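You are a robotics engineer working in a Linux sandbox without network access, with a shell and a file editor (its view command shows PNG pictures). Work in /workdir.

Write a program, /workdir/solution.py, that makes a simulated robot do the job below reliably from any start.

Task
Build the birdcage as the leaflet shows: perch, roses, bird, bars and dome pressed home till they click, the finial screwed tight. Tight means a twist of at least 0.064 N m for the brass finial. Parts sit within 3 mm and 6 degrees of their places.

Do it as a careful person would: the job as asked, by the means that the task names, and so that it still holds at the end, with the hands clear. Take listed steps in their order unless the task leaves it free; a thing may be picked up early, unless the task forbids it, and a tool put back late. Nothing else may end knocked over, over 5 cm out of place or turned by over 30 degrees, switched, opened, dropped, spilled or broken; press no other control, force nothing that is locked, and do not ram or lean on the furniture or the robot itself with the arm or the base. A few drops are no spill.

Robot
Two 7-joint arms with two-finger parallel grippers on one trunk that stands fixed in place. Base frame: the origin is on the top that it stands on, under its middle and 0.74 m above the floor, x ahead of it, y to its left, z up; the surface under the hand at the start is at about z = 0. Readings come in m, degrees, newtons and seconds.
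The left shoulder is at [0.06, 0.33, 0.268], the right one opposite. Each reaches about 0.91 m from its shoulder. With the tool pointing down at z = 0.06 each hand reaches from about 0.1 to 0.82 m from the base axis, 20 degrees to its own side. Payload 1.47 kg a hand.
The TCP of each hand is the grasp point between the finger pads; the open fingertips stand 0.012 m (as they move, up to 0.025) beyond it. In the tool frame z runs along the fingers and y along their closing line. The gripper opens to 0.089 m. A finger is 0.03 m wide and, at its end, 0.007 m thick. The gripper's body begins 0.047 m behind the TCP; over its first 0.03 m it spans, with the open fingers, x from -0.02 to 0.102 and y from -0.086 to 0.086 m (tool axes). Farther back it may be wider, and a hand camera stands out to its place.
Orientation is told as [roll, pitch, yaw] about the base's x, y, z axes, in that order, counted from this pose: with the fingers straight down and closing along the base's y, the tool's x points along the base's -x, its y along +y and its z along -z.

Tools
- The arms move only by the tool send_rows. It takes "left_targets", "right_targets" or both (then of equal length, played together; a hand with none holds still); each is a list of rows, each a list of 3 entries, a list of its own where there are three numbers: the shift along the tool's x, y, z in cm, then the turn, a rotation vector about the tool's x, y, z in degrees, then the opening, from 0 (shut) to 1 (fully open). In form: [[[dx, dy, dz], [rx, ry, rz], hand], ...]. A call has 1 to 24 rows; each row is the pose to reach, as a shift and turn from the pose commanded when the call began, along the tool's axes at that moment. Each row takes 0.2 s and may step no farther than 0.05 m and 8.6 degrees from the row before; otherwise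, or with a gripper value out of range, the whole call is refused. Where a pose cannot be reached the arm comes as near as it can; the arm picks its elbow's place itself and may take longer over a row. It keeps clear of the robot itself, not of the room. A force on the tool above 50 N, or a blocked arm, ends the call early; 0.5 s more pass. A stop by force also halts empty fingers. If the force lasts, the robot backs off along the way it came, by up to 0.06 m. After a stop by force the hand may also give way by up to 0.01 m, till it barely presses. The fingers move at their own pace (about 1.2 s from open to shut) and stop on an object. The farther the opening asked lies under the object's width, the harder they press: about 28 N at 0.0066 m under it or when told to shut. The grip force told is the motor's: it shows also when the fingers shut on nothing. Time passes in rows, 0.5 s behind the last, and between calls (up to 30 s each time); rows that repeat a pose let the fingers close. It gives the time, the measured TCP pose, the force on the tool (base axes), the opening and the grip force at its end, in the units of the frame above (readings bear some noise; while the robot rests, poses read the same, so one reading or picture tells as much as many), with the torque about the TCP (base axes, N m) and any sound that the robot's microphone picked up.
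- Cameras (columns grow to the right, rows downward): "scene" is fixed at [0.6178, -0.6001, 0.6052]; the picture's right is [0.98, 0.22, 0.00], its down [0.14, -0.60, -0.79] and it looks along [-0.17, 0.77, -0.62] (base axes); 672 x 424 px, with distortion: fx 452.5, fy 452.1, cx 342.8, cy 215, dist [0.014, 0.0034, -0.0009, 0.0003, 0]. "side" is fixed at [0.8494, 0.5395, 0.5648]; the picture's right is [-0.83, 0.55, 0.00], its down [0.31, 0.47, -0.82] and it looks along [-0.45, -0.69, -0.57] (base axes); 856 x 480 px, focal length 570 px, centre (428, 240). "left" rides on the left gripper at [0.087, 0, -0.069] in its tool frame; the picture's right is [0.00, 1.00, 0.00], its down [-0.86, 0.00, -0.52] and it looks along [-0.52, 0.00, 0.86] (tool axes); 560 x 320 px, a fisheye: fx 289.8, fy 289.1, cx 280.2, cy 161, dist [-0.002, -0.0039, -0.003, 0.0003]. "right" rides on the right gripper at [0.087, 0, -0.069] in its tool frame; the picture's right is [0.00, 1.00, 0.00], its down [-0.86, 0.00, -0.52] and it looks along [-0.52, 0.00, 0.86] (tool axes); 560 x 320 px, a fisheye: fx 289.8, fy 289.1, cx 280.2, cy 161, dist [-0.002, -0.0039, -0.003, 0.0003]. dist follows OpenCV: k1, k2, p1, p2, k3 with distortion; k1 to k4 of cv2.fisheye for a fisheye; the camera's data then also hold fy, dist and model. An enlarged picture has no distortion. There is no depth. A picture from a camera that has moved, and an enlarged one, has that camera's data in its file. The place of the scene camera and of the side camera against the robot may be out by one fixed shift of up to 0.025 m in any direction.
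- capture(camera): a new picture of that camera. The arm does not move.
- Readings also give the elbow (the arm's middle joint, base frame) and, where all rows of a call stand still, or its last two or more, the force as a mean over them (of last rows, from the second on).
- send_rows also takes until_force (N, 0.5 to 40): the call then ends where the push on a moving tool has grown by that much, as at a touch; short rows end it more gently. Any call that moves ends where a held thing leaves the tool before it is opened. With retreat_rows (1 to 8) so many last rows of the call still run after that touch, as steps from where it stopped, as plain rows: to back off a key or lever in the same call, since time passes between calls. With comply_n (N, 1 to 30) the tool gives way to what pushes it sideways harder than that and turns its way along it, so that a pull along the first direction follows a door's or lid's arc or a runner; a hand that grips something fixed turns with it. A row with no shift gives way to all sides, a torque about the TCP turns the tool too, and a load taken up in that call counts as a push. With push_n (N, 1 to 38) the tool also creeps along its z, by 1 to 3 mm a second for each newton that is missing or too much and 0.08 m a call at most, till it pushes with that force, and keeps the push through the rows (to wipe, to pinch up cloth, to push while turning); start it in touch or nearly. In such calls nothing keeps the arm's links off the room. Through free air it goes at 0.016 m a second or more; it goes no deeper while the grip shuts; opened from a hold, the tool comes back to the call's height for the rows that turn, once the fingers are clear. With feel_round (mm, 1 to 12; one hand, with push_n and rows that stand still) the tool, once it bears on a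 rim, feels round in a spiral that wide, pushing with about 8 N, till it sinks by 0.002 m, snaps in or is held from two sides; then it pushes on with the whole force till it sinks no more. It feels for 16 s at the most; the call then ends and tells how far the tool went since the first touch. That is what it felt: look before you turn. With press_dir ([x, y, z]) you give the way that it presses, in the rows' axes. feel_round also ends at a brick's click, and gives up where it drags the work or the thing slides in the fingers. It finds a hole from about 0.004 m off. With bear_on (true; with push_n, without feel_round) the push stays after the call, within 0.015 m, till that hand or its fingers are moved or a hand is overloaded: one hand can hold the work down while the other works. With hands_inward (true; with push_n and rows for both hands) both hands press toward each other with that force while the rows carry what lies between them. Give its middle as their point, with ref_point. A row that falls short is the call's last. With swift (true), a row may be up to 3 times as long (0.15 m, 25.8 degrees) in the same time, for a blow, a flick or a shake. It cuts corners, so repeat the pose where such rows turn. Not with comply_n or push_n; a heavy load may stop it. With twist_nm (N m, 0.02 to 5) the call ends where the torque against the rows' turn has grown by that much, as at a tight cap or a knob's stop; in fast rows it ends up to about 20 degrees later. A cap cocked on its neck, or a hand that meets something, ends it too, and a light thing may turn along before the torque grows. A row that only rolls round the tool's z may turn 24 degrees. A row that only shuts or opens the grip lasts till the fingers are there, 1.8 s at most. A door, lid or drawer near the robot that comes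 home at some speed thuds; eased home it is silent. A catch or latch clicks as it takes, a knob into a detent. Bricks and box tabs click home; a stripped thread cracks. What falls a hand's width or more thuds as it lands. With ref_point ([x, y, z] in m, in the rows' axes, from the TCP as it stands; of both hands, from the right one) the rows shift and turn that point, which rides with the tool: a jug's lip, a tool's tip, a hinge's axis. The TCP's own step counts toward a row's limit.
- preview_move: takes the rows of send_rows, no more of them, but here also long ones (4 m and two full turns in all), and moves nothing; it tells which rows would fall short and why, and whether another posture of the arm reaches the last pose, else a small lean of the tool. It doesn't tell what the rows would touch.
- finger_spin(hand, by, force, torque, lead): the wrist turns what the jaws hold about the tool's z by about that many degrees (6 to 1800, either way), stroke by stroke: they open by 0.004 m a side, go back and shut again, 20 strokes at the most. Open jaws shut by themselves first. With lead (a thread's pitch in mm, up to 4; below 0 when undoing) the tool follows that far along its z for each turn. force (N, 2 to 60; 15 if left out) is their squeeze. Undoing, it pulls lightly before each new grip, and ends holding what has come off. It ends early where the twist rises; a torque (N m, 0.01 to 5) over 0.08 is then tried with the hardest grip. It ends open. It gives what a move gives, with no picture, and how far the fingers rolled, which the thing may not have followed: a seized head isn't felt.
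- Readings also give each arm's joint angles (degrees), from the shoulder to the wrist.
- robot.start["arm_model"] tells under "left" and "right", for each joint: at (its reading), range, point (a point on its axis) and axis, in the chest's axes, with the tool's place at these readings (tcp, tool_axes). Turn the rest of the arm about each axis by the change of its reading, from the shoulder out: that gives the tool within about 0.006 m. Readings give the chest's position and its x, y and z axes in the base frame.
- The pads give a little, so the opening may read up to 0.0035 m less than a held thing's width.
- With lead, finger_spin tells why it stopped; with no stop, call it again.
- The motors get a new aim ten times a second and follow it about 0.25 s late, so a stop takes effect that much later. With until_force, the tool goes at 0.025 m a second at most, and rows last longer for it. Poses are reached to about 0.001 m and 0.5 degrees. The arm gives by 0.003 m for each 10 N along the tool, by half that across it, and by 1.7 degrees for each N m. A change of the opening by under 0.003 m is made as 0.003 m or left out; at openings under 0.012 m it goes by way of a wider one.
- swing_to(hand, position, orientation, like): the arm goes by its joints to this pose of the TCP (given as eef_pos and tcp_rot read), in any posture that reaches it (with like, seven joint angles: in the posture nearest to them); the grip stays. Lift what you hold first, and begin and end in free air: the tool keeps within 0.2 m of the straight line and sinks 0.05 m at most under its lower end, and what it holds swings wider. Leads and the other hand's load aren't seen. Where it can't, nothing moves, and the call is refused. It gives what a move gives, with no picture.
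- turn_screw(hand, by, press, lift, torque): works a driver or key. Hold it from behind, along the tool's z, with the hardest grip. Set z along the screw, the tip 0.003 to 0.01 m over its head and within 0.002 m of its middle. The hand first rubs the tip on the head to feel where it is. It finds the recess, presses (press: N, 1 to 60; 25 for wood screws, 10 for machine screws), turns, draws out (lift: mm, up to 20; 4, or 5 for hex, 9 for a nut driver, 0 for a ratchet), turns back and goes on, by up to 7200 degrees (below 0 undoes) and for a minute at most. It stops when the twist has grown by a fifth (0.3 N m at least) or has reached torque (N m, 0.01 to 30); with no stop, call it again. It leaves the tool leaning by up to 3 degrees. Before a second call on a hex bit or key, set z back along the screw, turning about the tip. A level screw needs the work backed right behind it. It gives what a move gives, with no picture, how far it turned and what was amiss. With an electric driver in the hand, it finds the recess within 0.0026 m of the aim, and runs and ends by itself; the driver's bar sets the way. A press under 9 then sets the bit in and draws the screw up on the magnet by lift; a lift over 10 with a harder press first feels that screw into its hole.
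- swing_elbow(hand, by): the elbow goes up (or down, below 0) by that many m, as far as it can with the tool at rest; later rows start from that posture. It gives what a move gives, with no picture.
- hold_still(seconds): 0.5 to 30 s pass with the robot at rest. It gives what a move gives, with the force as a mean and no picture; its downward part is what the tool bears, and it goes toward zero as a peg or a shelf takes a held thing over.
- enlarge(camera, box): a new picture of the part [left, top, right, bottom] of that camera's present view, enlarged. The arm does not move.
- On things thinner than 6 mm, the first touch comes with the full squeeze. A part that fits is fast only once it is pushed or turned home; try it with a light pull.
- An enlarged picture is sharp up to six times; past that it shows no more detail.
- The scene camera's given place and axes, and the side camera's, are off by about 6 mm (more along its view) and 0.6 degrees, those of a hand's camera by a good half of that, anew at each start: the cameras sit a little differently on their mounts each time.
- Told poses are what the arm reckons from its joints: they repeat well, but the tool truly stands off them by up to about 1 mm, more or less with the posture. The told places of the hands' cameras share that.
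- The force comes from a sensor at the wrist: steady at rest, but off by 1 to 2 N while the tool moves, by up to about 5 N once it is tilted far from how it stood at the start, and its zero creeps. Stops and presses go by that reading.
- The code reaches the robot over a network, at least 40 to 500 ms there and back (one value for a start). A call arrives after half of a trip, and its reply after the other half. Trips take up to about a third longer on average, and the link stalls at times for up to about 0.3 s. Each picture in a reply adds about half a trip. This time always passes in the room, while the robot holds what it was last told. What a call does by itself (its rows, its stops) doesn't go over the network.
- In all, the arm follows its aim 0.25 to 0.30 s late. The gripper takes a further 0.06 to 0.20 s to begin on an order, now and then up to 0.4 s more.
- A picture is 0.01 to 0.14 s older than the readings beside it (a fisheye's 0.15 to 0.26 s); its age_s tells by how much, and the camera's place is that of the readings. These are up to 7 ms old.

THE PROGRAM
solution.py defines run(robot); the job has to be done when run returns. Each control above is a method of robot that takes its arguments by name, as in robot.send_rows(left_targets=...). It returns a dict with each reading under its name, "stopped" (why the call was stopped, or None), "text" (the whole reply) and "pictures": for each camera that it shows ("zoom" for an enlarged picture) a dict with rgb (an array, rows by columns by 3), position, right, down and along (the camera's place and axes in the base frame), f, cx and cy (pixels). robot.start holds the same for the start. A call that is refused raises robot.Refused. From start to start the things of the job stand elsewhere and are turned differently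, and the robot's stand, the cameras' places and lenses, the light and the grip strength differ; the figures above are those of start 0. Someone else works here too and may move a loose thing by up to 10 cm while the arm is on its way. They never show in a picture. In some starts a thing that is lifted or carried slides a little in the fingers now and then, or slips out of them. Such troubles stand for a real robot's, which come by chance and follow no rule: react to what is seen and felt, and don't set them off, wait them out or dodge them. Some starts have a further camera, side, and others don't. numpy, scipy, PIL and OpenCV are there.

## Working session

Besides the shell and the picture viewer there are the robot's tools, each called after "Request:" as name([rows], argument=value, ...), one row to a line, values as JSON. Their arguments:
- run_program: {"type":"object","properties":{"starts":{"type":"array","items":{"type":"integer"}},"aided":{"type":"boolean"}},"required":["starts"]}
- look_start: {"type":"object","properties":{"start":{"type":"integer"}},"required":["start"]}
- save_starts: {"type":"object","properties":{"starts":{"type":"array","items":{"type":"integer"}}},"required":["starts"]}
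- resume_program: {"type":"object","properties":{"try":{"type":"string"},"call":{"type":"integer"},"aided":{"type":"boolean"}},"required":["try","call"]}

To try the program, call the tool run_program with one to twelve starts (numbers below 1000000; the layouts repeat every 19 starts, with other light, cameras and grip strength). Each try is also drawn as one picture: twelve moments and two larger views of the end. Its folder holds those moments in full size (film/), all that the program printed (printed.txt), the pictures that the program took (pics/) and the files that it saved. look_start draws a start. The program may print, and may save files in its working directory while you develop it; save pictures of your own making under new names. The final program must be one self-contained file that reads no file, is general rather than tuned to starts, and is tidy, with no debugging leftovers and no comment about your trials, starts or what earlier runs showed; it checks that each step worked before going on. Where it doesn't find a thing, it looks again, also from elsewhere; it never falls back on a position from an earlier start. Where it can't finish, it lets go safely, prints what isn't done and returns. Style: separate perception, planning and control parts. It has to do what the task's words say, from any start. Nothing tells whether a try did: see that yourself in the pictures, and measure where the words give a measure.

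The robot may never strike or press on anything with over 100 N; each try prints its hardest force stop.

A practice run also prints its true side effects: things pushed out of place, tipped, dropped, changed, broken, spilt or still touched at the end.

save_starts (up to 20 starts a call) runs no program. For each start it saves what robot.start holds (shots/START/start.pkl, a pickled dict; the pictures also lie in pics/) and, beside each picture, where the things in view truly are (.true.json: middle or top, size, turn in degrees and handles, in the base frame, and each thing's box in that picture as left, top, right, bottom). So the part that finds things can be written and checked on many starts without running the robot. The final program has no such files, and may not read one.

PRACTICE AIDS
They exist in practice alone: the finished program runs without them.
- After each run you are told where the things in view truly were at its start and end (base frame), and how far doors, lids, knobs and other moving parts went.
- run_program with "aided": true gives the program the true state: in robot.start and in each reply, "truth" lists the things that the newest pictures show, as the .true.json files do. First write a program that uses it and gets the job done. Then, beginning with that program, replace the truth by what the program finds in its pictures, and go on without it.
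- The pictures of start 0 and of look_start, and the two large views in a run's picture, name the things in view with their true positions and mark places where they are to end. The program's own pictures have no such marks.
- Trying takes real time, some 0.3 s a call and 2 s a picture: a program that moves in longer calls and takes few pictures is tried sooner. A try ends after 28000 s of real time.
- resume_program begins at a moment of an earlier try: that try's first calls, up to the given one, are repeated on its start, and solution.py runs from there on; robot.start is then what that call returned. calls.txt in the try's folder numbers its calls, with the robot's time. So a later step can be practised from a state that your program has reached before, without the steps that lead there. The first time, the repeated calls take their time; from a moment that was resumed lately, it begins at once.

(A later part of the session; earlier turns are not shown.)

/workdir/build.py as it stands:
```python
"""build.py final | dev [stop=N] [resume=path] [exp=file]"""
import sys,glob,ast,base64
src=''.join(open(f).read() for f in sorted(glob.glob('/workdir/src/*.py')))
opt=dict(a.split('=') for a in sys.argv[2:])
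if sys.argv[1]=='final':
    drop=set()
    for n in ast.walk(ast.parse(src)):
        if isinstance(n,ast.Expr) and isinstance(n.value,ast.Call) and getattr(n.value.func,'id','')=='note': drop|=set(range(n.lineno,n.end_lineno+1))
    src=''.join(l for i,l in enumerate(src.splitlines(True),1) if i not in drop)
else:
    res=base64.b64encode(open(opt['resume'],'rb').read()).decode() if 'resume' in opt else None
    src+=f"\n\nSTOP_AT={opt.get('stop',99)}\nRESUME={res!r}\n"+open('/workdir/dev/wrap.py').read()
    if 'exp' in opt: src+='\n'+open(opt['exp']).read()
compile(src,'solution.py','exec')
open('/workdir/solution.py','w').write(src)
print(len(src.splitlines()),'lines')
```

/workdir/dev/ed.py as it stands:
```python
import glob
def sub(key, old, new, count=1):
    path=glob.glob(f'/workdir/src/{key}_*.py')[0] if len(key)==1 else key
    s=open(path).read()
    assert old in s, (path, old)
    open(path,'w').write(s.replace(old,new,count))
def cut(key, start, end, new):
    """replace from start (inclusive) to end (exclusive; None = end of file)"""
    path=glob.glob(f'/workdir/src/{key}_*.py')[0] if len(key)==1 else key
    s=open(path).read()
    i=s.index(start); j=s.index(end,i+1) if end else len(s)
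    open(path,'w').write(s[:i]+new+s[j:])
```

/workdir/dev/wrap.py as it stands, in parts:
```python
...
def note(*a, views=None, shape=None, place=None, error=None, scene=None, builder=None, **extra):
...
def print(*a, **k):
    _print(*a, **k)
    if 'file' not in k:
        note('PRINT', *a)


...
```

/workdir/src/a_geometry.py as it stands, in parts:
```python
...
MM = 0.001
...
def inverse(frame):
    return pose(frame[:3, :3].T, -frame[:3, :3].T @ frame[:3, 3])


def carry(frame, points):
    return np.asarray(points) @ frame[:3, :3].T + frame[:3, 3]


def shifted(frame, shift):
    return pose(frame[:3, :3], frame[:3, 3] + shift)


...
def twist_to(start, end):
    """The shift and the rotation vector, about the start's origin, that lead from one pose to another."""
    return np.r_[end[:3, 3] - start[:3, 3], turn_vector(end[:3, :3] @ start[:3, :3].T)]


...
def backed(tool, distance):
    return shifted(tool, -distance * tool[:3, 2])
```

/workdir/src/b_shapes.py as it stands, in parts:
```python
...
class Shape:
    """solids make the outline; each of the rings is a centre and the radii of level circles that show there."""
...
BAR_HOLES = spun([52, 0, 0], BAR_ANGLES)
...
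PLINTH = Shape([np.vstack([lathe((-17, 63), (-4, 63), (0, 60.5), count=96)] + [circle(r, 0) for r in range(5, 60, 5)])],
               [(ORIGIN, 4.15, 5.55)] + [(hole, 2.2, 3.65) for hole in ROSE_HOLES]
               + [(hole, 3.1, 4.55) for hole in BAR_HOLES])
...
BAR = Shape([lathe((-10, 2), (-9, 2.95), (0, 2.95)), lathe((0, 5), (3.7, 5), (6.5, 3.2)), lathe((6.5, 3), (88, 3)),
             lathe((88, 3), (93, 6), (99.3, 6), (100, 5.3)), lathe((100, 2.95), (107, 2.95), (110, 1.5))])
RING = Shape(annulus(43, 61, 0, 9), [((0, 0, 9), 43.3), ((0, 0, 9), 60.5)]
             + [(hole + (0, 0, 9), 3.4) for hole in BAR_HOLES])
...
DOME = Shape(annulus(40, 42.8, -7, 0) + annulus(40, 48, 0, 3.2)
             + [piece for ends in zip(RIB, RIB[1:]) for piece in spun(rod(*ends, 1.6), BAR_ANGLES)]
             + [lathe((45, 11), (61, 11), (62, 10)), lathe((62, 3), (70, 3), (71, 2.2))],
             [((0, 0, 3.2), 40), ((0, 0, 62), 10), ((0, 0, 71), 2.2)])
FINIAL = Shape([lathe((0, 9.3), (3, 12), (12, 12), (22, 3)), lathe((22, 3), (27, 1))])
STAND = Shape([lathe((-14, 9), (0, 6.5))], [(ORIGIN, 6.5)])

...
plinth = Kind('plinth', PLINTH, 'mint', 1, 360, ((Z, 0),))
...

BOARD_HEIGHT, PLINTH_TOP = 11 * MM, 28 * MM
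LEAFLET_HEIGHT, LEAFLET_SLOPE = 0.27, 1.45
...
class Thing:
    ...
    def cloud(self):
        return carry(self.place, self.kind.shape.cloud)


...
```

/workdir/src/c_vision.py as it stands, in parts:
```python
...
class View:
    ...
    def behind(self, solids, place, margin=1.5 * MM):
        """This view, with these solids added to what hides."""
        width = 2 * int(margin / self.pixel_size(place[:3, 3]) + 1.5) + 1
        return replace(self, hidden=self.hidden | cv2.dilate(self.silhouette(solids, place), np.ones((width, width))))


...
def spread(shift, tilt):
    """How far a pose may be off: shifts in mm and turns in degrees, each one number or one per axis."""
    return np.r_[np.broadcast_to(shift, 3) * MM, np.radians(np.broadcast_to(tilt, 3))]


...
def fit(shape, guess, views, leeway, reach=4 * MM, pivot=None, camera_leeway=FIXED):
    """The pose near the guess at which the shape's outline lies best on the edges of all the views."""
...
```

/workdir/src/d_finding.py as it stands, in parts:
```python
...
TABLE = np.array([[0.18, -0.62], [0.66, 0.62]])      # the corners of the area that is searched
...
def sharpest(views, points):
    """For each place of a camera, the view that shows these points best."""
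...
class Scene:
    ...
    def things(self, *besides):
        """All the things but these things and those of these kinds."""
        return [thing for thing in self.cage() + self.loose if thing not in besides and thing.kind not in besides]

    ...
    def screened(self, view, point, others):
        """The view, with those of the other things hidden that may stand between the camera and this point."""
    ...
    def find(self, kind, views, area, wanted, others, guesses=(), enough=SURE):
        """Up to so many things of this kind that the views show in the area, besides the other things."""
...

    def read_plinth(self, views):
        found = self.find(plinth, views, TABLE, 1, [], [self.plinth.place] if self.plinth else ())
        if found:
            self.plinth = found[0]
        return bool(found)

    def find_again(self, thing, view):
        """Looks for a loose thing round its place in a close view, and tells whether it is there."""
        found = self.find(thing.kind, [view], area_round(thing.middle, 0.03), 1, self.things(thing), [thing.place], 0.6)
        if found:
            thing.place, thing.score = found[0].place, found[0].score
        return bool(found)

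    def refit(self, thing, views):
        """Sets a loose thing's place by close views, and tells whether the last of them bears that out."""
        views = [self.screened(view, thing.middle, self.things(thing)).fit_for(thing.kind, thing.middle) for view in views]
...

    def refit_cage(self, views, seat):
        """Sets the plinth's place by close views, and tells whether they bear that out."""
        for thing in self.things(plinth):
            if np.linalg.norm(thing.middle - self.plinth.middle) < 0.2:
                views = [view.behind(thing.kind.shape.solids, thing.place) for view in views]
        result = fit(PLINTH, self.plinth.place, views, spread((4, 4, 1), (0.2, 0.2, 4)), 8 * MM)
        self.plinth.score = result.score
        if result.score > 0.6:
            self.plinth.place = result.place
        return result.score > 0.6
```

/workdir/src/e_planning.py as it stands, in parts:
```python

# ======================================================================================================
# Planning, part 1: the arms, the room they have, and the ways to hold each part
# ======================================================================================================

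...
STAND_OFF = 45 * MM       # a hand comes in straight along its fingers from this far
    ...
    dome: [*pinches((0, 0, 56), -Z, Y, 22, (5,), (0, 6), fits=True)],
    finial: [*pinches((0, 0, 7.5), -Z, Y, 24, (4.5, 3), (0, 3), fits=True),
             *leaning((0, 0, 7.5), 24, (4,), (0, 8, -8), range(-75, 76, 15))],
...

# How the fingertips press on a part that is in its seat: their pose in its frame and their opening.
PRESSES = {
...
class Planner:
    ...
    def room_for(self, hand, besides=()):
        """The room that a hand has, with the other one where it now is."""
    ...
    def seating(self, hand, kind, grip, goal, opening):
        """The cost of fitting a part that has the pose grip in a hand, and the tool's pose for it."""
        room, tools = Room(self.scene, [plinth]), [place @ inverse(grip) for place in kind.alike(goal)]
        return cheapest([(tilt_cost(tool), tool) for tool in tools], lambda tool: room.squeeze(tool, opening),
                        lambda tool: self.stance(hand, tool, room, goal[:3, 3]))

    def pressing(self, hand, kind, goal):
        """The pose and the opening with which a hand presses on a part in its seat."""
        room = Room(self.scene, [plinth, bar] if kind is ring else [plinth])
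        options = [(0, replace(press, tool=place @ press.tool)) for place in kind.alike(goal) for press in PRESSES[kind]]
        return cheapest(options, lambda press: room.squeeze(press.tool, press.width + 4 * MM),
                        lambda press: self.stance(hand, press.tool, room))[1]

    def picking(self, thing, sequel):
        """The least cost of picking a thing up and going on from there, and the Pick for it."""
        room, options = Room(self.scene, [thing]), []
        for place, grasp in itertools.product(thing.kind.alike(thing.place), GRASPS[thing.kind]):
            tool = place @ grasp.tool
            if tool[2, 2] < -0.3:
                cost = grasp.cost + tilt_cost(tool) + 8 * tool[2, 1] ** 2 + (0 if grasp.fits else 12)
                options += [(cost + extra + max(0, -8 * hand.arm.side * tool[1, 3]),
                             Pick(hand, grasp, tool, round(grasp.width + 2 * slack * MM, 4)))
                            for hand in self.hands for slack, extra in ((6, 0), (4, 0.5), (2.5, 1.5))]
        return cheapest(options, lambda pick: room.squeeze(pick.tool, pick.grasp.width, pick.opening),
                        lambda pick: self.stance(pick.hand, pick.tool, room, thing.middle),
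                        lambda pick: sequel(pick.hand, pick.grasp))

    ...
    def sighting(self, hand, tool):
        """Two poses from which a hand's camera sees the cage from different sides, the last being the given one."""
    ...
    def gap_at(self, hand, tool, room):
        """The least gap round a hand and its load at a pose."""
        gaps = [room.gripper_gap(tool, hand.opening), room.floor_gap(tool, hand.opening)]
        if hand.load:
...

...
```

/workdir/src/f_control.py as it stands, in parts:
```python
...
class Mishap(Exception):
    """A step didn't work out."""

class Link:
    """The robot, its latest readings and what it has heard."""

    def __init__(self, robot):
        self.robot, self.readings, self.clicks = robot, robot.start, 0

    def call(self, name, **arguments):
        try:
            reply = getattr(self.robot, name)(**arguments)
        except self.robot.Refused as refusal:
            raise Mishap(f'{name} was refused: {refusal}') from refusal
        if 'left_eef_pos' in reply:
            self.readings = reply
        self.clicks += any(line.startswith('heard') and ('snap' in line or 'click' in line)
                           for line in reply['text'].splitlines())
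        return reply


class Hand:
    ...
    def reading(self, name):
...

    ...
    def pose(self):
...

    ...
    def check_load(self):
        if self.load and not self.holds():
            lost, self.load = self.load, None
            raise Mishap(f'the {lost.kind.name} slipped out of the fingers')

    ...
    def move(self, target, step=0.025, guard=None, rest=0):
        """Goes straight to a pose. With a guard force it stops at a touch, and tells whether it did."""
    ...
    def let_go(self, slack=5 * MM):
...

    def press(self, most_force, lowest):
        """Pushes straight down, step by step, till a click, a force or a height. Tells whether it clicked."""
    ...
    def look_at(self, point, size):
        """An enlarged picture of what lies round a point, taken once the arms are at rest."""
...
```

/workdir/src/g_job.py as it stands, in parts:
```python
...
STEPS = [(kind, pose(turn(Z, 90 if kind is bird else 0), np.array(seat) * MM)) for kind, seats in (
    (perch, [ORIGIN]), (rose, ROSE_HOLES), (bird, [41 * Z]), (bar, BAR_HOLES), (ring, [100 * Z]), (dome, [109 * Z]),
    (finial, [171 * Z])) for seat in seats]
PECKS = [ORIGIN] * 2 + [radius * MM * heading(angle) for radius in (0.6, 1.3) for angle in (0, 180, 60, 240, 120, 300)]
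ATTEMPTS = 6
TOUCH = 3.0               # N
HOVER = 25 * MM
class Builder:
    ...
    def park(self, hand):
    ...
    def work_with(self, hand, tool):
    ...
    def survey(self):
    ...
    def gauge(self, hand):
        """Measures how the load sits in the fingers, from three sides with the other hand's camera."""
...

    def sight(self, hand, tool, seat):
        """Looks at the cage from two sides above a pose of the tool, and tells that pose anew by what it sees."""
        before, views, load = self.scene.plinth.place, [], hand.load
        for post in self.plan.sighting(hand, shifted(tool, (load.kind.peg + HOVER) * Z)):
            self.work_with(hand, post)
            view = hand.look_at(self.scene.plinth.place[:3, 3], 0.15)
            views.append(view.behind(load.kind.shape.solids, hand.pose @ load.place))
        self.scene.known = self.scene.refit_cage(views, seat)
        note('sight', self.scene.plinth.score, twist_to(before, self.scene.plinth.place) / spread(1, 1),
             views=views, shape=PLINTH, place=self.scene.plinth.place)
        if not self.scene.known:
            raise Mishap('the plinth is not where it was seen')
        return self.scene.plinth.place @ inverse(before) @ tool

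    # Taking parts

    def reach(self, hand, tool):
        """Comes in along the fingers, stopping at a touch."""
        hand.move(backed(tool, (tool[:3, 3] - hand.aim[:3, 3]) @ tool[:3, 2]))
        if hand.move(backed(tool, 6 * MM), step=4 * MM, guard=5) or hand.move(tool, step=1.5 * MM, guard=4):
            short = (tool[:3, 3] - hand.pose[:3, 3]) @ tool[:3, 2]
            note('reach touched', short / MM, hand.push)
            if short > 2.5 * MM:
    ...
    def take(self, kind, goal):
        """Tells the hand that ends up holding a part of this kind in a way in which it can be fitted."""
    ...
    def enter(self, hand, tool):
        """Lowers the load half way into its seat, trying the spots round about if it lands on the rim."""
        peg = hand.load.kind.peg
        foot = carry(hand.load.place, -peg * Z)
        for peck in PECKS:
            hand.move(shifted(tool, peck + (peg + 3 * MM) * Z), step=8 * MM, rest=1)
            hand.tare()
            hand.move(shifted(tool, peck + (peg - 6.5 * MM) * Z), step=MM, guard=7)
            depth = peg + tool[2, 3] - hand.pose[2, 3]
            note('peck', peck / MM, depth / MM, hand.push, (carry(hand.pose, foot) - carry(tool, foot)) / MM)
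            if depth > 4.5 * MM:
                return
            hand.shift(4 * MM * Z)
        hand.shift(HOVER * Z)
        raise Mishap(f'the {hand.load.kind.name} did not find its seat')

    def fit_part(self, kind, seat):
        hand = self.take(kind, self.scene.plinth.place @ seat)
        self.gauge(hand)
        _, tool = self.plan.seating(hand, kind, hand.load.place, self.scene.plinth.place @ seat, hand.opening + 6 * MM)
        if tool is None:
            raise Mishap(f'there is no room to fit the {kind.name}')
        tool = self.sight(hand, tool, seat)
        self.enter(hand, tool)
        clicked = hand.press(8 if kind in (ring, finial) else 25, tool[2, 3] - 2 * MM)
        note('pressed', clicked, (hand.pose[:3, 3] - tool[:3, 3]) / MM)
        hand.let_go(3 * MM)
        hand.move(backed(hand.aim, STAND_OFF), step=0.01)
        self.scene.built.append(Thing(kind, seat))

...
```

```bash
cd /workdir && PYTHONPATH=dev python3 - <<'E'
from ed import *
# shapes
sub('b','''STAND = Shape(''','''BAR_TOPS = Shape([solid / MM + hole for hole in BAR_HOLES for solid in BAR.solids[3:]])
STAND = Shape(''')
# finding
cut('d','''    def read_plinth(self, views):''','''    def find_again''','''    def read_plinth(self, views):
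        """Finds the plinth: by its rim if it stands about where it did, or else anywhere by its holes."""
        if self.built:
            near = [self.screened(view, self.plinth.middle, self.things(plinth)) for view in sharpest(views, self.plinth.cloud)]
            result = fit(Shape([PLINTH.solids[0] / MM]), self.plinth.place, near, spread((9, 9, 0.1), 0.01), 20 * MM)
            note('rim', result.score, twist_to(self.plinth.place, result.place) / spread(1, 1))
            if result.score > 0.45:
                self.plinth.place = result.place
                return True
        found = self.find(plinth, views, TABLE, 1, [], [self.plinth.place] if self.plinth else ())
        if found:
            self.plinth = found[0]
        return bool(found)

''')
cut('d','''    def refit_cage''',None,'''    def refit_cage(self, views, kind):
        """Sets the plinth's place by close views of what takes this kind, and tells whether they bear that out."""
        shape, height = HOSTS.get(kind, (PLINTH, 0))
        place = self.plinth.place @ pose(position=height * Z)
        top = carry(place, shape.cloud)[:, 2].max()
        for thing in self.things():
            if np.linalg.norm(thing.middle - self.plinth.middle) < 0.2 and thing.cloud[:, 2].max() > top + 0.5 * MM:
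                views = [view.behind(thing.kind.shape.solids, thing.place) for view in views]
        result = fit(shape, place, views, spread((4, 4, 1), (0.2, 0.2, 4)), 8 * MM)
        note('sight', result.score, twist_to(place, result.place) / spread(1, 1), views=views, shape=shape, place=result.place)
        if result.score > 0.5:
            self.plinth.place = result.place @ pose(position=-height * Z)
        return result.score > 0.5
''')
sub('b','''BOARD_HEIGHT, PLINTH_TOP =''','''# What the upper parts are fitted to, and the height of its origin above the plinth's.
HOSTS = {ring: (BAR_TOPS, 0), dome: (RING, 100 * MM), finial: (DOME, 109 * MM)}

BOARD_HEIGHT, PLINTH_TOP =''')
# planning: no fingertip presses
cut('e','''# How the fingertips press''','''
# ======================================================================================================
# Planning, part 2''','')
cut('e','''    def pressing(''','''    def picking(''','')
sub('e','''(4.5, 3), (0, 3), fits=True)''','''(4.5, 3), fits=True)''')
# job
cut('g','''    def sight(''','''    # Taking parts''','''    def sight(self, hand, tool):
        """Looks at the cage from two sides above a pose of the tool, and tells that pose anew by what it sees."""
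        before, views, load = self.scene.plinth.place, [], hand.load
        shape, height = HOSTS.get(load.kind, (PLINTH, 0))
        for post in self.plan.sighting(hand, shifted(tool, (load.kind.peg + HOVER) * Z)):
            self.work_with(hand, post)
            view = hand.look_at(carry(before, shape.middle + height * Z), 2 * shape.radius + 0.02)
            views.append(view.behind(load.kind.shape.solids, hand.pose @ load.place))
        self.scene.known = self.scene.refit_cage(views, load.kind)
        if not self.scene.known:
            raise Mishap('the cage is not where it was seen')
        return self.scene.plinth.place @ inverse(before) @ tool

''')
sub('g','''            if depth > 4.5 * MM:''','''            if depth > (-9 if hand.load.kind is finial else 4.5 * MM):''')
cut('g','''    def fit_part(''',None,'''    def screw(self, hand):
        for _ in range(4):
            reply = self.link.call('finger_spin', hand=hand.name, by=1800, lead=1, torque=0.1)
            note('spun', hand.pose[:3, 3], hand.reading('ft_torque'), hand.push)
            hand.aim, hand.asked = hand.pose, hand.opening
            if reply['stopped']:
                break

    def fit_part(self, kind, seat):
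        hand = self.take(kind, self.scene.plinth.place @ seat)
        self.gauge(hand)
        _, tool = self.plan.seating(hand, kind, hand.load.place, self.scene.plinth.place @ seat, hand.opening + 6 * MM)
        if tool is None:
            raise Mishap(f'there is no room to fit the {kind.name}')
        tool = self.sight(hand, tool)
        note('ready', builder=self)
        self.enter(hand, tool)
        if kind is finial:
            self.screw(hand)
        else:
            clicked = hand.press(8 if kind is ring else 30, tool[2, 3] - 5 * MM)
            note('pressed', clicked, (hand.pose[:3, 3] - tool[:3, 3]) / MM)
            if not clicked and kind is not ring:
                hand.move(shifted(tool, (kind.peg + HOVER) * Z), step=3 * MM)
                raise Mishap(f'the {kind.name} did not click')
        hand.let_go(3 * MM)
        self.scene.built.append(Thing(kind, seat))
        hand.move(backed(hand.aim, STAND_OFF), step=0.01)

    def recover(self):
        for hand in self.hands:
            if self.plan.gap_at(hand, hand.pose, self.plan.room_for(hand)) < 0.02:
                hand.move(backed(hand.pose, STAND_OFF), step=0.01)

    def build(self):
        for kind, seat in STEPS[len(self.scene.built):]:
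            for attempt in range(ATTEMPTS):
                try:
                    note('step', len(self.scene.built), kind.name, attempt, builder=self)
                    if not self.scene.known:
                        self.survey()
                        note('step', len(self.scene.built), kind.name, 'surveyed', builder=self)
                    self.fit_part(kind, seat)
                    break
                except Mishap as mishap:
                    print(f'Fitting the {kind.name}: {mishap}.')
                    self.scene.known &= not isinstance(mishap, Loss)
                    self.recover()
            else:
                return
        for hand in self.hands:
            self.park(hand)


def run(robot):
    Builder(robot).build()
''')
sub('f','''class Link:''','''class Loss(Mishap):
    """A part has left the fingers."""


class Link:''')
sub('f',"raise Mishap(f'the {lost.kind.name} slipped out","raise Loss(f'the {lost.kind.name} slipped out")
sub('g','ATTEMPTS = 6','ATTEMPTS = 4')
E
grep -n "PRESSES" src/*.py; sed -n '/^GRASPS/,/^# Planning, part 2/p' src/e_planning.py | tail -8; python3 build.py dev
```

```text
    dome: [*pinches((0, 0, 56), -Z, Y, 22, (5,), (0, 6), fits=True)],
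    finial: [*pinches((0, 0, 7.5), -Z, Y, 24, (4.5, 3), fits=True),
             *leaning((0, 0, 7.5), 24, (4,), (0, 8, -8), range(-75, 76, 15))],
}


# ======================================================================================================
# Planning, part 2: choosing hands, grasps, places and routes
1900 lines
```

Request:
run_program(starts=[0,2,7,10,18])

```text
start 0: the program ran to its end; ended at 530 s after 340 calls; force stops 1, the hardest at 50 N; side effects: bc rose is still touched; picture: runs/023_start0/film.png
truly, at the start (base frame, m): green cage ring middle [0.475, -0.205, 0.024], turned 90.0 degrees; turned perch middle [0.535, -0.073, 0.019], turned 60.0 degrees; china bluebird middle [0.547, 0.015, 0.021], turned 158.0 degrees; mauve paper rose middle [0.404, -0.096, 0.022], turned -78.0 degrees; mauve paper rose middle [0.299, 0.14, 0.022], turned 21.0 degrees; cage bar middle [0.345, -0.125, 0.076], turned 90.0 degrees; cage bar middle [0.345, -0.17, 0.076], turned 90.0 degrees; cage bar middle [0.345, -0.215, 0.076], turned 90.0 degrees; cage bar middle [0.345, -0.26, 0.076], turned 90.0 degrees; cage bar middle [0.345, 0.125, 0.076], turned 90.0 degrees; cage bar middle [0.345, 0.17, 0.076], turned 90.0 degrees; cage bar middle [0.345, 0.215, 0.076], turned 90.0 degrees; cage bar middle [0.345, 0.26, 0.076], turned 90.0 degrees; wire dome middle [0.46, 0.205, 0.05], turned 90.0 degrees; brass finial middle [0.546, 0.258, 0.025], turned 126.0 degrees; green cage plinth middle [0.38, 0.0, 0.02], turned 90.0 degrees
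truly, at the end (base frame, m): green cage ring middle [0.475, -0.205, 0.024], turned 90.0 degrees; turned perch middle [0.38, -0.001, 0.043], turned -112.0 degrees; china bluebird middle [0.548, 0.015, 0.021], turned 158.0 degrees; mauve paper rose middle [0.467, 0.082, 0.103], turned -122.0 degrees; mauve paper rose middle [0.299, 0.14, 0.022], turned 21.0 degrees; cage bar middle [0.345, -0.125, 0.076], turned 90.0 degrees; cage bar middle [0.345, -0.17, 0.076], turned 90.0 degrees; cage bar middle [0.345, -0.215, 0.076], turned 90.0 degrees; cage bar middle [0.345, -0.26, 0.076], turned 90.0 degrees; cage bar middle [0.345, 0.125, 0.076], turned 90.0 degrees; cage bar middle [0.345, 0.17, 0.076], turned 90.0 degrees; cage bar middle [0.345, 0.215, 0.076], turned 90.0 degrees; cage bar middle [0.345, 0.26, 0.076], turned 90.0 degrees; wire dome middle [0.46, 0.205, 0.05], turned 90.0 degrees; brass finial middle [0.546, 0.258, 0.025], turned 126.0 degrees; pink project board middle [0.43, 0.0, 0.014], turned 90.0 degrees
Fitting the rose: the rose did not find its seat.
Fitting the rose: the rose did not find its seat.
Fitting the rose: the right hand was stopped: stopped in row 1 (right hand): the force on the tool passed its limit at 50 N (the readings are from after the stop); the commanded pose is now the measured one.
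Fitting the rose: the rose is not to be made out in the fingers.
built 1 time 530 cpu 39

start 2: the program ran to its end; ended at 255 s after 150 calls; force stops 0; side effects: none; picture: runs/023_start2/film.png
truly, at the start (base frame, m): green cage ring middle [0.475, -0.205, 0.024], turned 90.0 degrees; turned perch middle [0.531, -0.114, 0.019], turned 160.0 degrees; china bluebird middle [0.553, -0.008, 0.021], turned -157.0 degrees; mauve paper rose middle [0.563, 0.181, 0.022], turned -148.0 degrees; mauve paper rose middle [0.525, 0.116, 0.026], turned 90.0 degrees; cage bar middle [0.345, -0.125, 0.076], turned 90.0 degrees; cage bar middle [0.345, -0.17, 0.076], turned 90.0 degrees; cage bar middle [0.345, -0.215, 0.076], turned 90.0 degrees; cage bar middle [0.345, -0.26, 0.076], turned 90.0 degrees; cage bar middle [0.345, 0.125, 0.076], turned 90.0 degrees; cage bar middle [0.345, 0.17, 0.076], turned 90.0 degrees; cage bar middle [0.345, 0.215, 0.076], turned 90.0 degrees; cage bar middle [0.345, 0.26, 0.076], turned 90.0 degrees; wire dome middle [0.46, 0.205, 0.05], turned 90.0 degrees; brass finial middle [0.464, 0.351, 0.014], turned -95.0 degrees; green cage plinth middle [0.38, 0.0, 0.02], turned 90.0 degrees
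truly, at the end (base frame, m): green cage ring middle [0.475, -0.205, 0.024], turned 90.0 degrees; turned perch middle [0.531, -0.114, 0.019], turned 160.0 degrees; china bluebird middle [0.553, -0.008, 0.021], turned -157.0 degrees; mauve paper rose middle [0.563, 0.181, 0.022], turned -148.0 degrees; mauve paper rose middle [0.525, 0.116, 0.026], turned 90.0 degrees; cage bar middle [0.345, -0.125, 0.076], turned 90.0 degrees; cage bar middle [0.345, -0.17, 0.076], turned 90.0 degrees; cage bar middle [0.345, -0.215, 0.076], turned 90.0 degrees; cage bar middle [0.345, -0.26, 0.076], turned 90.0 degrees; cage bar middle [0.345, 0.125, 0.076], turned 90.0 degrees; cage bar middle [0.345, 0.17, 0.076], turned 90.0 degrees; cage bar middle [0.345, 0.215, 0.076], turned 90.0 degrees; cage bar middle [0.345, 0.26, 0.076], turned 90.0 degrees; wire dome middle [0.46, 0.205, 0.05], turned 90.0 degrees; brass finial middle [0.464, 0.351, 0.014], turned -95.0 degrees; green cage plinth middle [0.38, 0.0, 0.02], turned 90.0 degrees
Fitting the perch: no perch is to be seen that a hand can take.
Fitting the perch: no perch is to be seen that a hand can take.
Fitting the perch: no perch is to be seen that a hand can take.
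Fitting the perch: no perch is to be seen that a hand can take.
built 0 time 253 cpu 83

start 7: the program ran to its end; ended at 467 s after 241 calls; force stops 0; side effects: none; picture: runs/023_start7/film.png
truly, at the start (base frame, m): green cage ring middle [0.475, -0.205, 0.024], turned 90.0 degrees; turned perch middle [0.531, -0.039, 0.019], turned 139.0 degrees; china bluebird middle [0.481, -0.071, 0.021], turned 96.0 degrees; mauve paper rose middle [0.486, 0.005, 0.022], turned 115.0 degrees; mauve paper rose middle [0.525, 0.116, 0.026], turned 90.0 degrees; cage bar middle [0.345, -0.125, 0.076], turned 90.0 degrees; cage bar middle [0.345, -0.17, 0.076], turned 90.0 degrees; cage bar middle [0.345, -0.215, 0.076], turned 90.0 degrees; cage bar middle [0.345, -0.26, 0.076], turned 90.0 degrees; cage bar middle [0.345, 0.125, 0.076], turned 90.0 degrees; cage bar middle [0.345, 0.17, 0.076], turned 90.0 degrees; cage bar middle [0.345, 0.215, 0.076], turned 90.0 degrees; cage bar middle [0.345, 0.26, 0.076], turned 90.0 degrees; wire dome middle [0.46, 0.205, 0.05], turned 90.0 degrees; brass finial middle [0.484, 0.291, 0.025], turned 4.0 degrees; green cage plinth middle [0.38, 0.0, 0.02], turned 90.0 degrees
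truly, at the end (base frame, m): green cage ring middle [0.475, -0.205, 0.024], turned 90.0 degrees; turned perch middle [0.379, 0.001, 0.043], turned 118.0 degrees; china bluebird middle [0.481, -0.072, 0.021], turned 96.0 degrees; mauve paper rose middle [0.486, 0.005, 0.022], turned 115.0 degrees; mauve paper rose middle [0.359, -0.017, 0.038], turned 178.0 degrees; cage bar middle [0.345, -0.125, 0.076], turned 90.0 degrees; cage bar middle [0.345, -0.17, 0.076], turned 90.0 degrees; cage bar middle [0.345, -0.215, 0.076], turned 90.0 degrees; cage bar middle [0.345, -0.26, 0.076], turned 90.0 degrees; cage bar middle [0.345, 0.125, 0.076], turned 90.0 degrees; cage bar middle [0.345, 0.17, 0.076], turned 90.0 degrees; cage bar middle [0.345, 0.215, 0.076], turned 90.0 degrees; cage bar middle [0.345, 0.26, 0.076], turned 90.0 degrees; wire dome middle [0.46, 0.205, 0.05], turned 90.0 degrees; brass finial middle [0.484, 0.291, 0.025], turned 4.0 degrees; green cage plinth middle [0.379, 0.001, 0.02], turned 90.0 degrees
Fitting the rose: the rose did not find its seat.
Fitting the rose: the rose slipped out of the fingers.
Traceback (most recent call last):
  File "solution.py", line 1739, in build
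    self.fit_part(kind, seat)
    ~~~~~~~~~~~~~^^^^^^^^^^^^
  File "solution.py", line 1717, in fit_part
    clicked = hand.press(8 if kind is ring else 30, tool[2, 3] - 5 * MM)
  File "solution.py", line 1431, in press
    self.move(self.pose, step=2 * MM)
    ~~~~~~~~~^^^^^^^^^^^^^^^^^^^^^^^^
  File "solution.py", line 1364, in move
    self.check_load()
    ~~~~~~~~~~~~~~~^^
  File "solution.py", line 1341, in check_load
    raise Loss(f'the {lost.kind.name} slipped out of the fingers')
<run_path>.Loss: the rose slipped out of the fingers

During handling of the above exception, another exception occurred:

Traceback (most recent call last):
  File "solution.py", line 1895, in run
    b.build()
    ~~~~~~~^^
  File "solution.py", line 1744, in build
    self.recover()
    ~~~~~~~~~~~~^^
  File "solution.py", line 1729, in recover
    hand.move(backed(hand.pose, STAND_OFF), step=0.01)
    ~~~~~~~~~^^^^^^^^^^^^^^^^^^^^^^^^^^^^^^^^^^^^^^^^^
  File "solution.py", line 1366, in move
    raise Mishap(f'the {self.name} hand was stopped: {stopped}')
<run_path>.Mishap: the left hand was stopped: stopped in row 2 (left hand): the held thing left the tool; the commanded pose is now the measured one

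built 1 time 466 cpu 32

start 10: the program ran to its end; ended at 705 s after 456 calls; force stops 0; side effects: bc bar is still touched; picture: runs/023_start10/film.png
truly, at the start (base frame, m): green cage ring middle [0.475, -0.205, 0.024], turned 90.0 degrees; turned perch middle [0.553, 0.018, 0.019], turned 179.0 degrees; china bluebird middle [0.48, -0.068, 0.021], turned 78.0 degrees; mauve paper rose middle [0.541, 0.213, 0.022], turned -83.0 degrees; mauve paper rose middle [0.55, 0.114, 0.022], turned 125.0 degrees; cage bar middle [0.345, -0.125, 0.076], turned 90.0 degrees; cage bar middle [0.345, -0.17, 0.076], turned 90.0 degrees; cage bar middle [0.345, -0.215, 0.076], turned 90.0 degrees; cage bar middle [0.345, -0.26, 0.076], turned 90.0 degrees; cage bar middle [0.345, 0.125, 0.076], turned 90.0 degrees; cage bar middle [0.345, 0.17, 0.076], turned 90.0 degrees; cage bar middle [0.345, 0.215, 0.076], turned 90.0 degrees; cage bar middle [0.345, 0.26, 0.076], turned 90.0 degrees; wire dome middle [0.46, 0.205, 0.05], turned 90.0 degrees; brass finial middle [0.544, 0.379, 0.014], turned -155.0 degrees; green cage plinth middle [0.38, 0.0, 0.02], turned 90.0 degrees
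truly, at the end (base frame, m): green cage ring middle [0.475, -0.205, 0.024], turned 90.0 degrees; turned perch middle [0.352, -0.008, 0.043], turned -42.0 degrees; china bluebird middle [0.355, -0.007, 0.079], turned 24.0 degrees; mauve paper rose middle [0.379, -0.016, 0.03], turned -93.0 degrees; mauve paper rose middle [0.341, -0.035, 0.03], turned 10.0 degrees; cage bar middle [0.345, -0.125, 0.076], turned 90.0 degrees; cage bar middle [0.345, -0.17, 0.076], turned 90.0 degrees; cage bar middle [0.345, -0.215, 0.076], turned 90.0 degrees; cage bar middle [0.404, -0.006, 0.077], turned -141.0 degrees; cage bar middle [0.449, -0.076, 0.187], turned 150.0 degrees; cage bar middle [0.39, -0.043, 0.077], turned -174.0 degrees; cage bar middle [0.345, 0.215, 0.076], turned 90.0 degrees; cage bar middle [0.345, 0.26, 0.076], turned 90.0 degrees; wire dome middle [0.46, 0.205, 0.05], turned 90.0 degrees; brass finial middle [0.544, 0.379, 0.014], turned -155.0 degrees; pink project board middle [0.43, 0.0, 0.014], turned 90.0 degrees
Fitting the rose: no rose is to be seen that a hand can take.
Fitting the bar: the bar is not to be made out in the fingers.
Fitting the bar: the bar is not to be made out in the fingers.
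Fitting the bar: the bar is not to be made out in the fingers.
Fitting the bar: the bar is not to be made out in the fingers.
built 6 time 705 cpu 72

start 18: the program ran to its end; ended at 1636 s after 952 calls; force stops 0; side effects: bc dome is still touched; picture: runs/023_start18/film.png
truly, at the start (base frame, m): green cage ring middle [0.475, -0.205, 0.024], turned 90.0 degrees; turned perch middle [0.525, -0.085, 0.041], turned 90.0 degrees; china bluebird middle [0.484, -0.092, 0.021], turned 80.0 degrees; mauve paper rose middle [0.555, -0.017, 0.022], turned -115.0 degrees; mauve paper rose middle [0.56, 0.142, 0.022], turned -123.0 degrees; cage bar middle [0.345, -0.125, 0.076], turned 90.0 degrees; cage bar middle [0.345, -0.17, 0.076], turned 90.0 degrees; cage bar middle [0.345, -0.215, 0.076], turned 90.0 degrees; cage bar middle [0.345, -0.26, 0.076], turned 90.0 degrees; cage bar middle [0.345, 0.125, 0.076], turned 90.0 degrees; cage bar middle [0.345, 0.17, 0.076], turned 90.0 degrees; cage bar middle [0.345, 0.215, 0.076], turned 90.0 degrees; cage bar middle [0.345, 0.26, 0.076], turned 90.0 degrees; wire dome middle [0.424, 0.169, 0.05], turned -88.0 degrees; brass finial middle [0.532, 0.259, 0.025], turned -168.0 degrees; green cage plinth middle [0.38, 0.0, 0.02], turned 90.0 degrees
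truly, at the end (base frame, m): green cage ring middle [0.379, -0.001, 0.133], turned -178.0 degrees; turned perch middle [0.379, -0.001, 0.043], turned -108.0 degrees; china bluebird middle [0.379, 0.002, 0.079], turned 92.0 degrees; mauve paper rose middle [0.399, 0.021, 0.03], turned -70.0 degrees; mauve paper rose middle [0.399, -0.021, 0.03], turned -59.0 degrees; cage bar middle [0.36, -0.049, 0.077], turned 17.0 degrees; cage bar middle [0.332, -0.022, 0.077], turned -147.0 degrees; cage bar middle [0.428, -0.02, 0.077], turned 49.0 degrees; cage bar middle [0.427, 0.02, 0.077], turned 122.0 degrees; cage bar middle [0.331, 0.018, 0.077], turned -73.0 degrees; cage bar middle [0.398, 0.047, 0.077], turned -14.0 degrees; cage bar middle [0.4, -0.049, 0.077], turned 155.0 degrees; cage bar middle [0.358, 0.047, 0.077], turned -150.0 degrees; wire dome middle [0.379, -0.001, 0.198], turned 135.0 degrees; brass finial middle [0.532, 0.259, 0.025], turned -168.0 degrees; green cage plinth middle [0.379, -0.001, 0.02], turned 91.0 degrees
Fitting the rose: the rose is not where it was seen.
Fitting the bar: the bar slipped out of the fingers.
Fitting the dome: the cage is not where it was seen.
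Fitting the dome: the cage is not where it was seen.
Fitting the dome: the cage is not where it was seen.
Fitting the dome: the cage is not where it was seen.
built 13 time 1635 cpu 112
```

```bash
cd /workdir; for s in 0 7; do echo == $s; ./L 023_start$s | grep -v ' press ' | cut -c1-140 | head -60; done; echo == 2; head -30 runs/023_start2/log.txt | grep -v route | cut -c1-120
```

```text
== 0
 0 0.0 0 step 0 perch 0
 43 45.4 7 calibrate right 0.8781342 [ 0.3799 -0.0004 0.028 ] [ 5.01 0.76 5.48 -0. 0.24 -0.05] [001]
 55 66.1 7 calibrate left 0.87789965 [0.3798 0.0001 0.028 ] [-0.6163 -0.6486 -0.2857 -0.479 0.0411 0.0727] [002]
 55 66.1 22 survey [003]
 55 66.1 22 step 0 perch surveyed
 60 95.7 25 inspect perch True 0.6536 [ 0.5349 -0.0732 0.0198] [ 0.927 -0.3738 -0.0308] [004]
 60 95.7 26 pick right 40 False [ 0.5055 -0.061 0.0396] [-0.0356 -0.0058 -0.9994] 0.02
 64 102.2 26 inspect perch True 0.6536 [ 0.5352 -0.0729 0.0195] [ 0.9316 -0.358 -0.0624] [005]
 68 109.2 26 grasp 0 0.0076 27.8 [0.2 0.2 0.1]
 76 122.6 27 handover 0.88756937 [-0.02 0.1 -0.8 -0.05 1.72 1.92] [006]
 80 129.8 27 grasp 0 0.0127 27.6 [-0.7 0.9 0.1]
 93 152.3 28 gauge perch 0.71977025 [ 0.14 -0.22 -0.81 0.53 -0.11 -1.17] [ 0.0253 -0.0345 0.0135 0.0001 0.0001 0.0002] [007]
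 100 164.8 29 sight 0.85721356 [ 0.193 0.0238 -0.2201 -0.0213 0.0715 -0.0253] [008]
 100 164.8 29 ready
 102 169.4 29 peck [0. 0. 0.] 6.123 [0.2 0.1 0.1] [ 0.52 -0.17 3.88]
 114 183.3 29 send_rows None ['heard: snap'] 
 115 185.0 29 pressed True [ 0.2563 0.0563 -0.1225]
 117 188.3 29 step 1 rose 0
 121 197.0 31 inspect rose True 0.5848 [ 0.4045 -0.0958 0.022 ] [0.0001 0.0012 1. ] [009]
 121 197.0 32 pick right 6 True [ 0.4141 -0.0986 0.0466] [-0.0001 -0.0012 -1. ] 0.0437
 126 206.4 33 inspect rose True 0.5848 [ 0.4047 -0.0964 0.022 ] [-0.0005 0.001 1. ] [010]
 130 213.7 33 grasp 0.029 0.0308 4.4 [ 0.1 0.6 -0.3]
 131 215.0 33 grasp 0.0259 0.03 13.2 [ 0.1 0.5 -0.1]
 142 234.6 33 gauge rose 0.9622184 [-0.3866 0.2879 -0.1436 0.851 -0.0998 0.1745] [ 0.0006 -0.0002 0.0316 0. 0. 0.0001] [011]
 151 249.8 34 sight 0.86903006 [ 0.365 -0.3602 0.1332 -0.0218 -0.0129 0.1818] [012]
 151 249.8 34 ready
 153 253.9 34 send_rows stopped in row 8 (right hand): the force on the tool changed by as much as was asked; the commanded pose now lies on
 153 253.9 34 peck [0. 0. 0.] -0.1144 [ 0.1 -0.1 1.4] [0.21 0.58 9.11]
 156 258.0 34 send_rows stopped in row 7 (right hand): the force on the tool changed by as much as was asked; the commanded pose now lies on
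 156 258.0 34 peck [0. 0. 0.] 0.08562 [-0.1 -0.2 1.7] [0.41 0.58 8.91]
 159 262.2 34 send_rows stopped in row 8 (right hand): the force on the tool changed by as much as was asked; the commanded pose now lies on
 159 262.2 34 peck [0.6 0. 0. ] 0.08562 [-0.5 -0.1 0.6] [1.13 0.72 8.91]
 162 266.4 34 send_rows stopped in row 8 (right hand): the force on the tool changed by as much as was asked; the commanded pose now lies on
 162 266.4 34 peck [-0.6 0. 0. ] 0.08562 [ 0.1 -0.3 1.4] [0.01 0.38 8.91]
 165 270.8 34 send_rows stopped in row 8 (right hand): the force on the tool changed by as much as was asked; the commanded pose now lies on
 165 270.8 34 peck [0.3 0.5196 0. ] -0.01438 [-0.1 0. 1. ] [0.91 1.08 9.01]
 168 274.9 34 send_rows stopped in row 7 (right hand): the force on the tool changed by as much as was asked; the commanded pose now lies on
 168 274.9 34 peck [-0.3 -0.5196 0. ] 0.08562 [ 0.3 -0.1 1.4] [0.31 0.08 8.91]
 171 279.3 34 send_rows stopped in row 9 (right hand): the force on the tool changed by as much as was asked; the commanded pose now lies on
 171 279.3 34 peck [-0.3 0.5196 0. ] 0.4856 [-0.3 -0.1 1.5] [0.74 1. 8.55]
 174 283.6 34 send_rows stopped in row 8 (right hand): the force on the tool changed by as much as was asked; the commanded pose now lies on
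 174 283.6 34 peck [ 0.3 -0.5196 0. ] 0.2856 [-0.3 -0.2 1.5] [0.7 0.32 8.77]
 177 287.8 34 send_rows stopped in row 8 (right hand): the force on the tool changed by as much as was asked; the commanded pose now lies on
 177 287.8 34 peck [1.3 0. 0. ] 0.1856 [0.1 0.1 1.5] [1.7 0.92 8.87]
 180 292.2 34 send_rows stopped in row 9 (right hand): the force on the tool changed by as much as was asked; the commanded pose now lies on
 180 292.2 34 peck [-1.3 0. 0. ] 0.2856 [-0.3 0.3 1.1] [-0.38 0.74 8.75]
 183 296.4 34 send_rows stopped in row 8 (right hand): the force on the tool changed by as much as was asked; the commanded pose now lies on
 183 296.4 34 peck [0.65 1.13 0. ] 0.1856 [-0.4 -0.2 1.3] [1.22 2.24 8.85]
 186 300.6 34 send_rows stopped in row 8 (right hand): the force on the tool changed by as much as was asked; the commanded pose now lies on
 186 300.6 34 peck [-0.65 -1.13 0. ] 0.2856 [-0.5 -0.1 1.1] [-0.68 -0.06 8.75]
 189 304.8 34 send_rows stopped in row 8 (right hand): the force on the tool changed by as much as was asked; the commanded pose now lies on
 189 304.8 34 peck [-0.65 1.13 0. ] 0.1856 [ 0. -0.5 1.4] [-0.28 1.94 8.85]
 192 309.0 34 send_rows stopped in row 8 (right hand): the force on the tool changed by as much as was asked; the commanded pose now lies on
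 192 309.0 34 peck [ 0.65 -1.13 0. ] 0.3856 [0.2 0.1 1.3] [0.72 0.44 8.65]
 194 311.0 34 PRINT Fitting the rose: the rose did not find its seat.
 195 312.7 34 step 1 rose 1
 205 327.8 35 gauge rose 0.9624119 [ 0.49 0.02 -0.18 0.47 2.85 0.29] [ 0.0008 0.0001 0.0284 0.0001 0. -0.0001] [013]
 214 342.8 36 sight 0.86637807 [ 0.2486 0.3357 -0.0242 -0.02 -0.0176 0.0032] [014]
 214 342.8 36 ready
 216 347.0 36 send_rows stopped in row 8 (right hand): the force on the tool changed by as much as was asked; the commanded pose now lies on
== 7
 0 0.0 1 step 0 perch 0
 43 63.4 6 calibrate right 0.882733 [ 0.3803 -0.0006 0.028 ] [ 1.37 0.82 -6.11 0.21 0.3 0.09] [001]
 55 87.4 7 calibrate left 0.8795337 [0.3812 0. 0.028 ] [-0.5 -0.12 1.54 0.26 0.11 0.06] [002]
 55 87.4 22 survey [003]
 55 87.4 22 step 0 perch surveyed
 60 115.5 24 inspect perch True 0.7941 [ 0.5297 -0.04 0.0216] [-0.7294 0.6672 -0.1509] [004]
 60 115.5 25 pick right 5 False [ 0.5427 -0.051 0.0434] [ 0.0881 -0.1271 -0.988 ] 0.03
 64 125.3 25 inspect perch True 0.7941 [ 0.5303 -0.0399 0.0208] [-0.7398 0.6629 -0.1153] [005]
 68 134.2 25 grasp 0 0.018 27.9 [-0.1 -0.3 0.1]
 76 149.8 26 handover 0.66216236 [ 0.06 0.06 -1.12 1.74 0.96 1.39] [006]
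 80 158.8 26 grasp 0 0.0136 28.1 [-0.2 0. 0.5]
 95 190.9 27 gauge perch 0.6814149 [ 2.65 -0.37 -0.47 0.44 0.89 0.29] [-0.0373 0.0554 0.038 -0.0002 -0.0001 -0. ] [007]
 102 204.7 28 sight 0.86435413 [ 0.1521 0.1208 0.1107 0.0804 -0.1451 0.0593] [008]
 102 204.7 28 ready
 104 210.5 28 peck [0. 0. 0.] 6.69 [ 0. -0.2 -0.1] [-0.08 -0.02 3.31]
 118 230.4 28 send_rows None ['heard: snap'] 
 119 232.4 28 pressed True [-0.85 0.65 -2.39]
 121 236.1 28 step 1 rose 0
 125 242.5 28 inspect rose True 0.4497 [0.5234 0.1166 0.023 ] [ 0.0006 -0.0007 1. ] [009]
 125 242.5 29 pick left 0 True [0.5235 0.1165 0.0476] [-0.0006 0.0007 -1. ] 0.0437
 129 250.6 29 inspect rose True 0.4497 [0.5248 0.1168 0.0244] [ 0.0013 -0.0013 1. ] [010]
 133 260.1 29 grasp 0.029 0.0304 3.1 [0.3 1. 2.7]
 134 261.8 29 grasp 0.0259 0.0299 13.7 [0.5 0.3 0.5]
 147 291.4 30 gauge rose 0.97179 [-0.49 -0.05 -0.91 -2.36 0.05 -0.15] [-0.0145 -0.0001 0.0372 0. -0.0001 -0. ] [011]
 155 307.0 31 sight 0.85036826 [-0.8678 0.4131 -0.2012 0.0344 0.1297 -0.1115] [012]
 155 307.0 31 ready
 157 312.9 31 send_rows stopped in row 10 (left hand): the force on the tool changed by as much as was asked; the commanded pose now lies on
 157 312.9 31 peck [0. 0. 0.] 1.259 [-0.1 0. 1.3] [ 0.84 -0.48 7.74]
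 160 318.3 31 send_rows stopped in row 9 (left hand): the force on the tool changed by as much as was asked; the commanded pose now lies on 
 160 318.3 31 peck [0. 0. 0.] 1.159 [-0.1 -0.2 1. ] [ 0.6 -0.54 7.84]
 163 323.8 31 send_rows stopped in row 9 (left hand): the force on the tool changed by as much as was asked; the commanded pose now lies on 
 163 323.8 31 peck [0.6 0. 0. ] 1.159 [ 0.1 -0.2 1.2] [ 1.54 -0.38 7.84]
 166 329.3 31 send_rows stopped in row 9 (left hand): the force on the tool changed by as much as was asked; the commanded pose now lies on 
 166 329.3 31 peck [-0.6 0. 0. ] 1.059 [ 0.4 -0.4 0.7] [-0.46 0.02 7.94]
 169 335.0 31 send_rows stopped in row 10 (left hand): the force on the tool changed by as much as was asked; the commanded pose now lies on
 169 335.0 31 peck [0.3 0.5196 0. ] 1.159 [0. 0.4 1.5] [1.34 0.12 7.84]
 172 340.4 31 send_rows stopped in row 9 (left hand): the force on the tool changed by as much as was asked; the commanded pose now lies on 
 172 340.4 31 peck [-0.3 -0.5196 0. ] 0.8594 [-0.1 0.2 1.6] [ 0.84 -0.88 8.14]
 175 345.7 31 send_rows stopped in row 9 (left hand): the force on the tool changed by as much as was asked; the commanded pose now lies on 
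 175 345.7 31 peck [-0.3 0.5196 0. ] 1.159 [-0.4 -0.2 1. ] [ 0.34 -0.28 7.84]
 178 351.1 31 send_rows stopped in row 9 (left hand): the force on the tool changed by as much as was asked; the commanded pose now lies on 
 178 351.1 31 peck [ 0.3 -0.5196 0. ] 1.159 [0.2 0. 1.5] [ 1.24 -1.08 7.84]
 181 356.7 31 send_rows stopped in row 10 (left hand): the force on the tool changed by as much as was asked; the commanded pose now lies on
 181 356.7 31 peck [1.3 0. 0. ] 1.159 [-0.4 0. 1.2] [ 2.33 -0.77 7.85]
 184 362.3 31 send_rows stopped in row 10 (left hand): the force on the tool changed by as much as was asked; the commanded pose now lies on
 184 362.3 31 peck [-1.3 0. 0. ] 1.159 [-0.2 0.1 1.3] [-0.27 -0.67 7.85]
 187 367.7 31 send_rows stopped in row 9 (left hand): the force on the tool changed by as much as was asked; the commanded pose now lies on 
 187 367.7 31 peck [0.65 1.13 0. ] 1.159 [-0.4 0.1 1.1] [ 1.53 -0.17 7.85]
 190 373.4 31 send_rows stopped in row 10 (left hand): the force on the tool changed by as much as was asked; the commanded pose now lies on
 190 373.4 31 peck [-0.65 -1.13 0. ] 1.159 [-0.1 0.3 1.4] [ 0.53 -2.07 7.85]
 193 378.9 31 send_rows stopped in row 9 (left hand): the force on the tool changed by as much as was asked; the commanded pose now lies on 
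 193 378.9 31 peck [-0.65 1.13 0. ] 1.459 [-0.1 -0.3 1.4] [ 0.63 -0.07 7.55]
 196 384.4 31 send_rows stopped in row 9 (left hand): the force on the tool changed by as much as was asked; the commanded pose now lies on 
 196 384.4 31 peck [ 0.65 -1.13 0. ] 1.059 [0. 0. 1.3] [ 1.83 -2.17 7.95]
 198 387.0 31 PRINT Fitting the rose: the rose did not find its seat.
 199 389.1 31 step 1 rose 1
 211 412.6 32 gauge rose 0.84657747 [-0.38 1.65 -0.02 -6.3 -1.36 0.2 ] [-0.0063 0.0001 0.0111 0. -0. 0. ] [013]
 219 428.6 32 sight 0.8451494 [ 0.4976 -0.253 0.2269 -0.0502 0.0145 0.1773] [014]
 219 428.6 32 ready
 221 434.3 32 peck [0. 0. 0.] 4.971 [ 1.5 -0.2 3. ] [ 1.56 -0.02 4.04]
== 2
   0    0.0     0 step 0 perch 0
  43   61.7     6 calibrate right 0.9873244 [ 0.3799 -0.0005  0.028 ] [ 0.75  2.02  1.02  0.1  -0.22 -0.12] [001]
  55   86.2     7 calibrate left 0.9883946 [ 0.38   -0.0001  0.028 ] [-0.46  1.27  3.78 -0.15 -0.3   0.14] [002]
  55   86.2    22 survey [003]
        plinth 0.30 [380.   -0.   19.5] [ 0. -0.  1.]
        ring 0.64 [ 474.5 -205.2   24.8] [-0.01 -0.01  1.  ]
        dome 0.71 [461.  204.5  50.1] [-0. -0.  1.]
        bird 0.59 [553.7  -8.   23.5] [-0.35  0.87 -0.35]
        rose 0.50 [524.8 116.   26.6] [-0. -0.  1.]
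        rose 0.43 [564.9 179.1  20.1] [-0.56  0.32  0.76]
        finial 0.57 [464.9 350.3  13.5] [-0.  0.  1.]
        perch 0.71 [ 530.6 -114.1   20.8] [-0.51 -0.86 -0.06]
        bar 0.68 [345.6 169.8  75.1] [0. 0. 1.]
```

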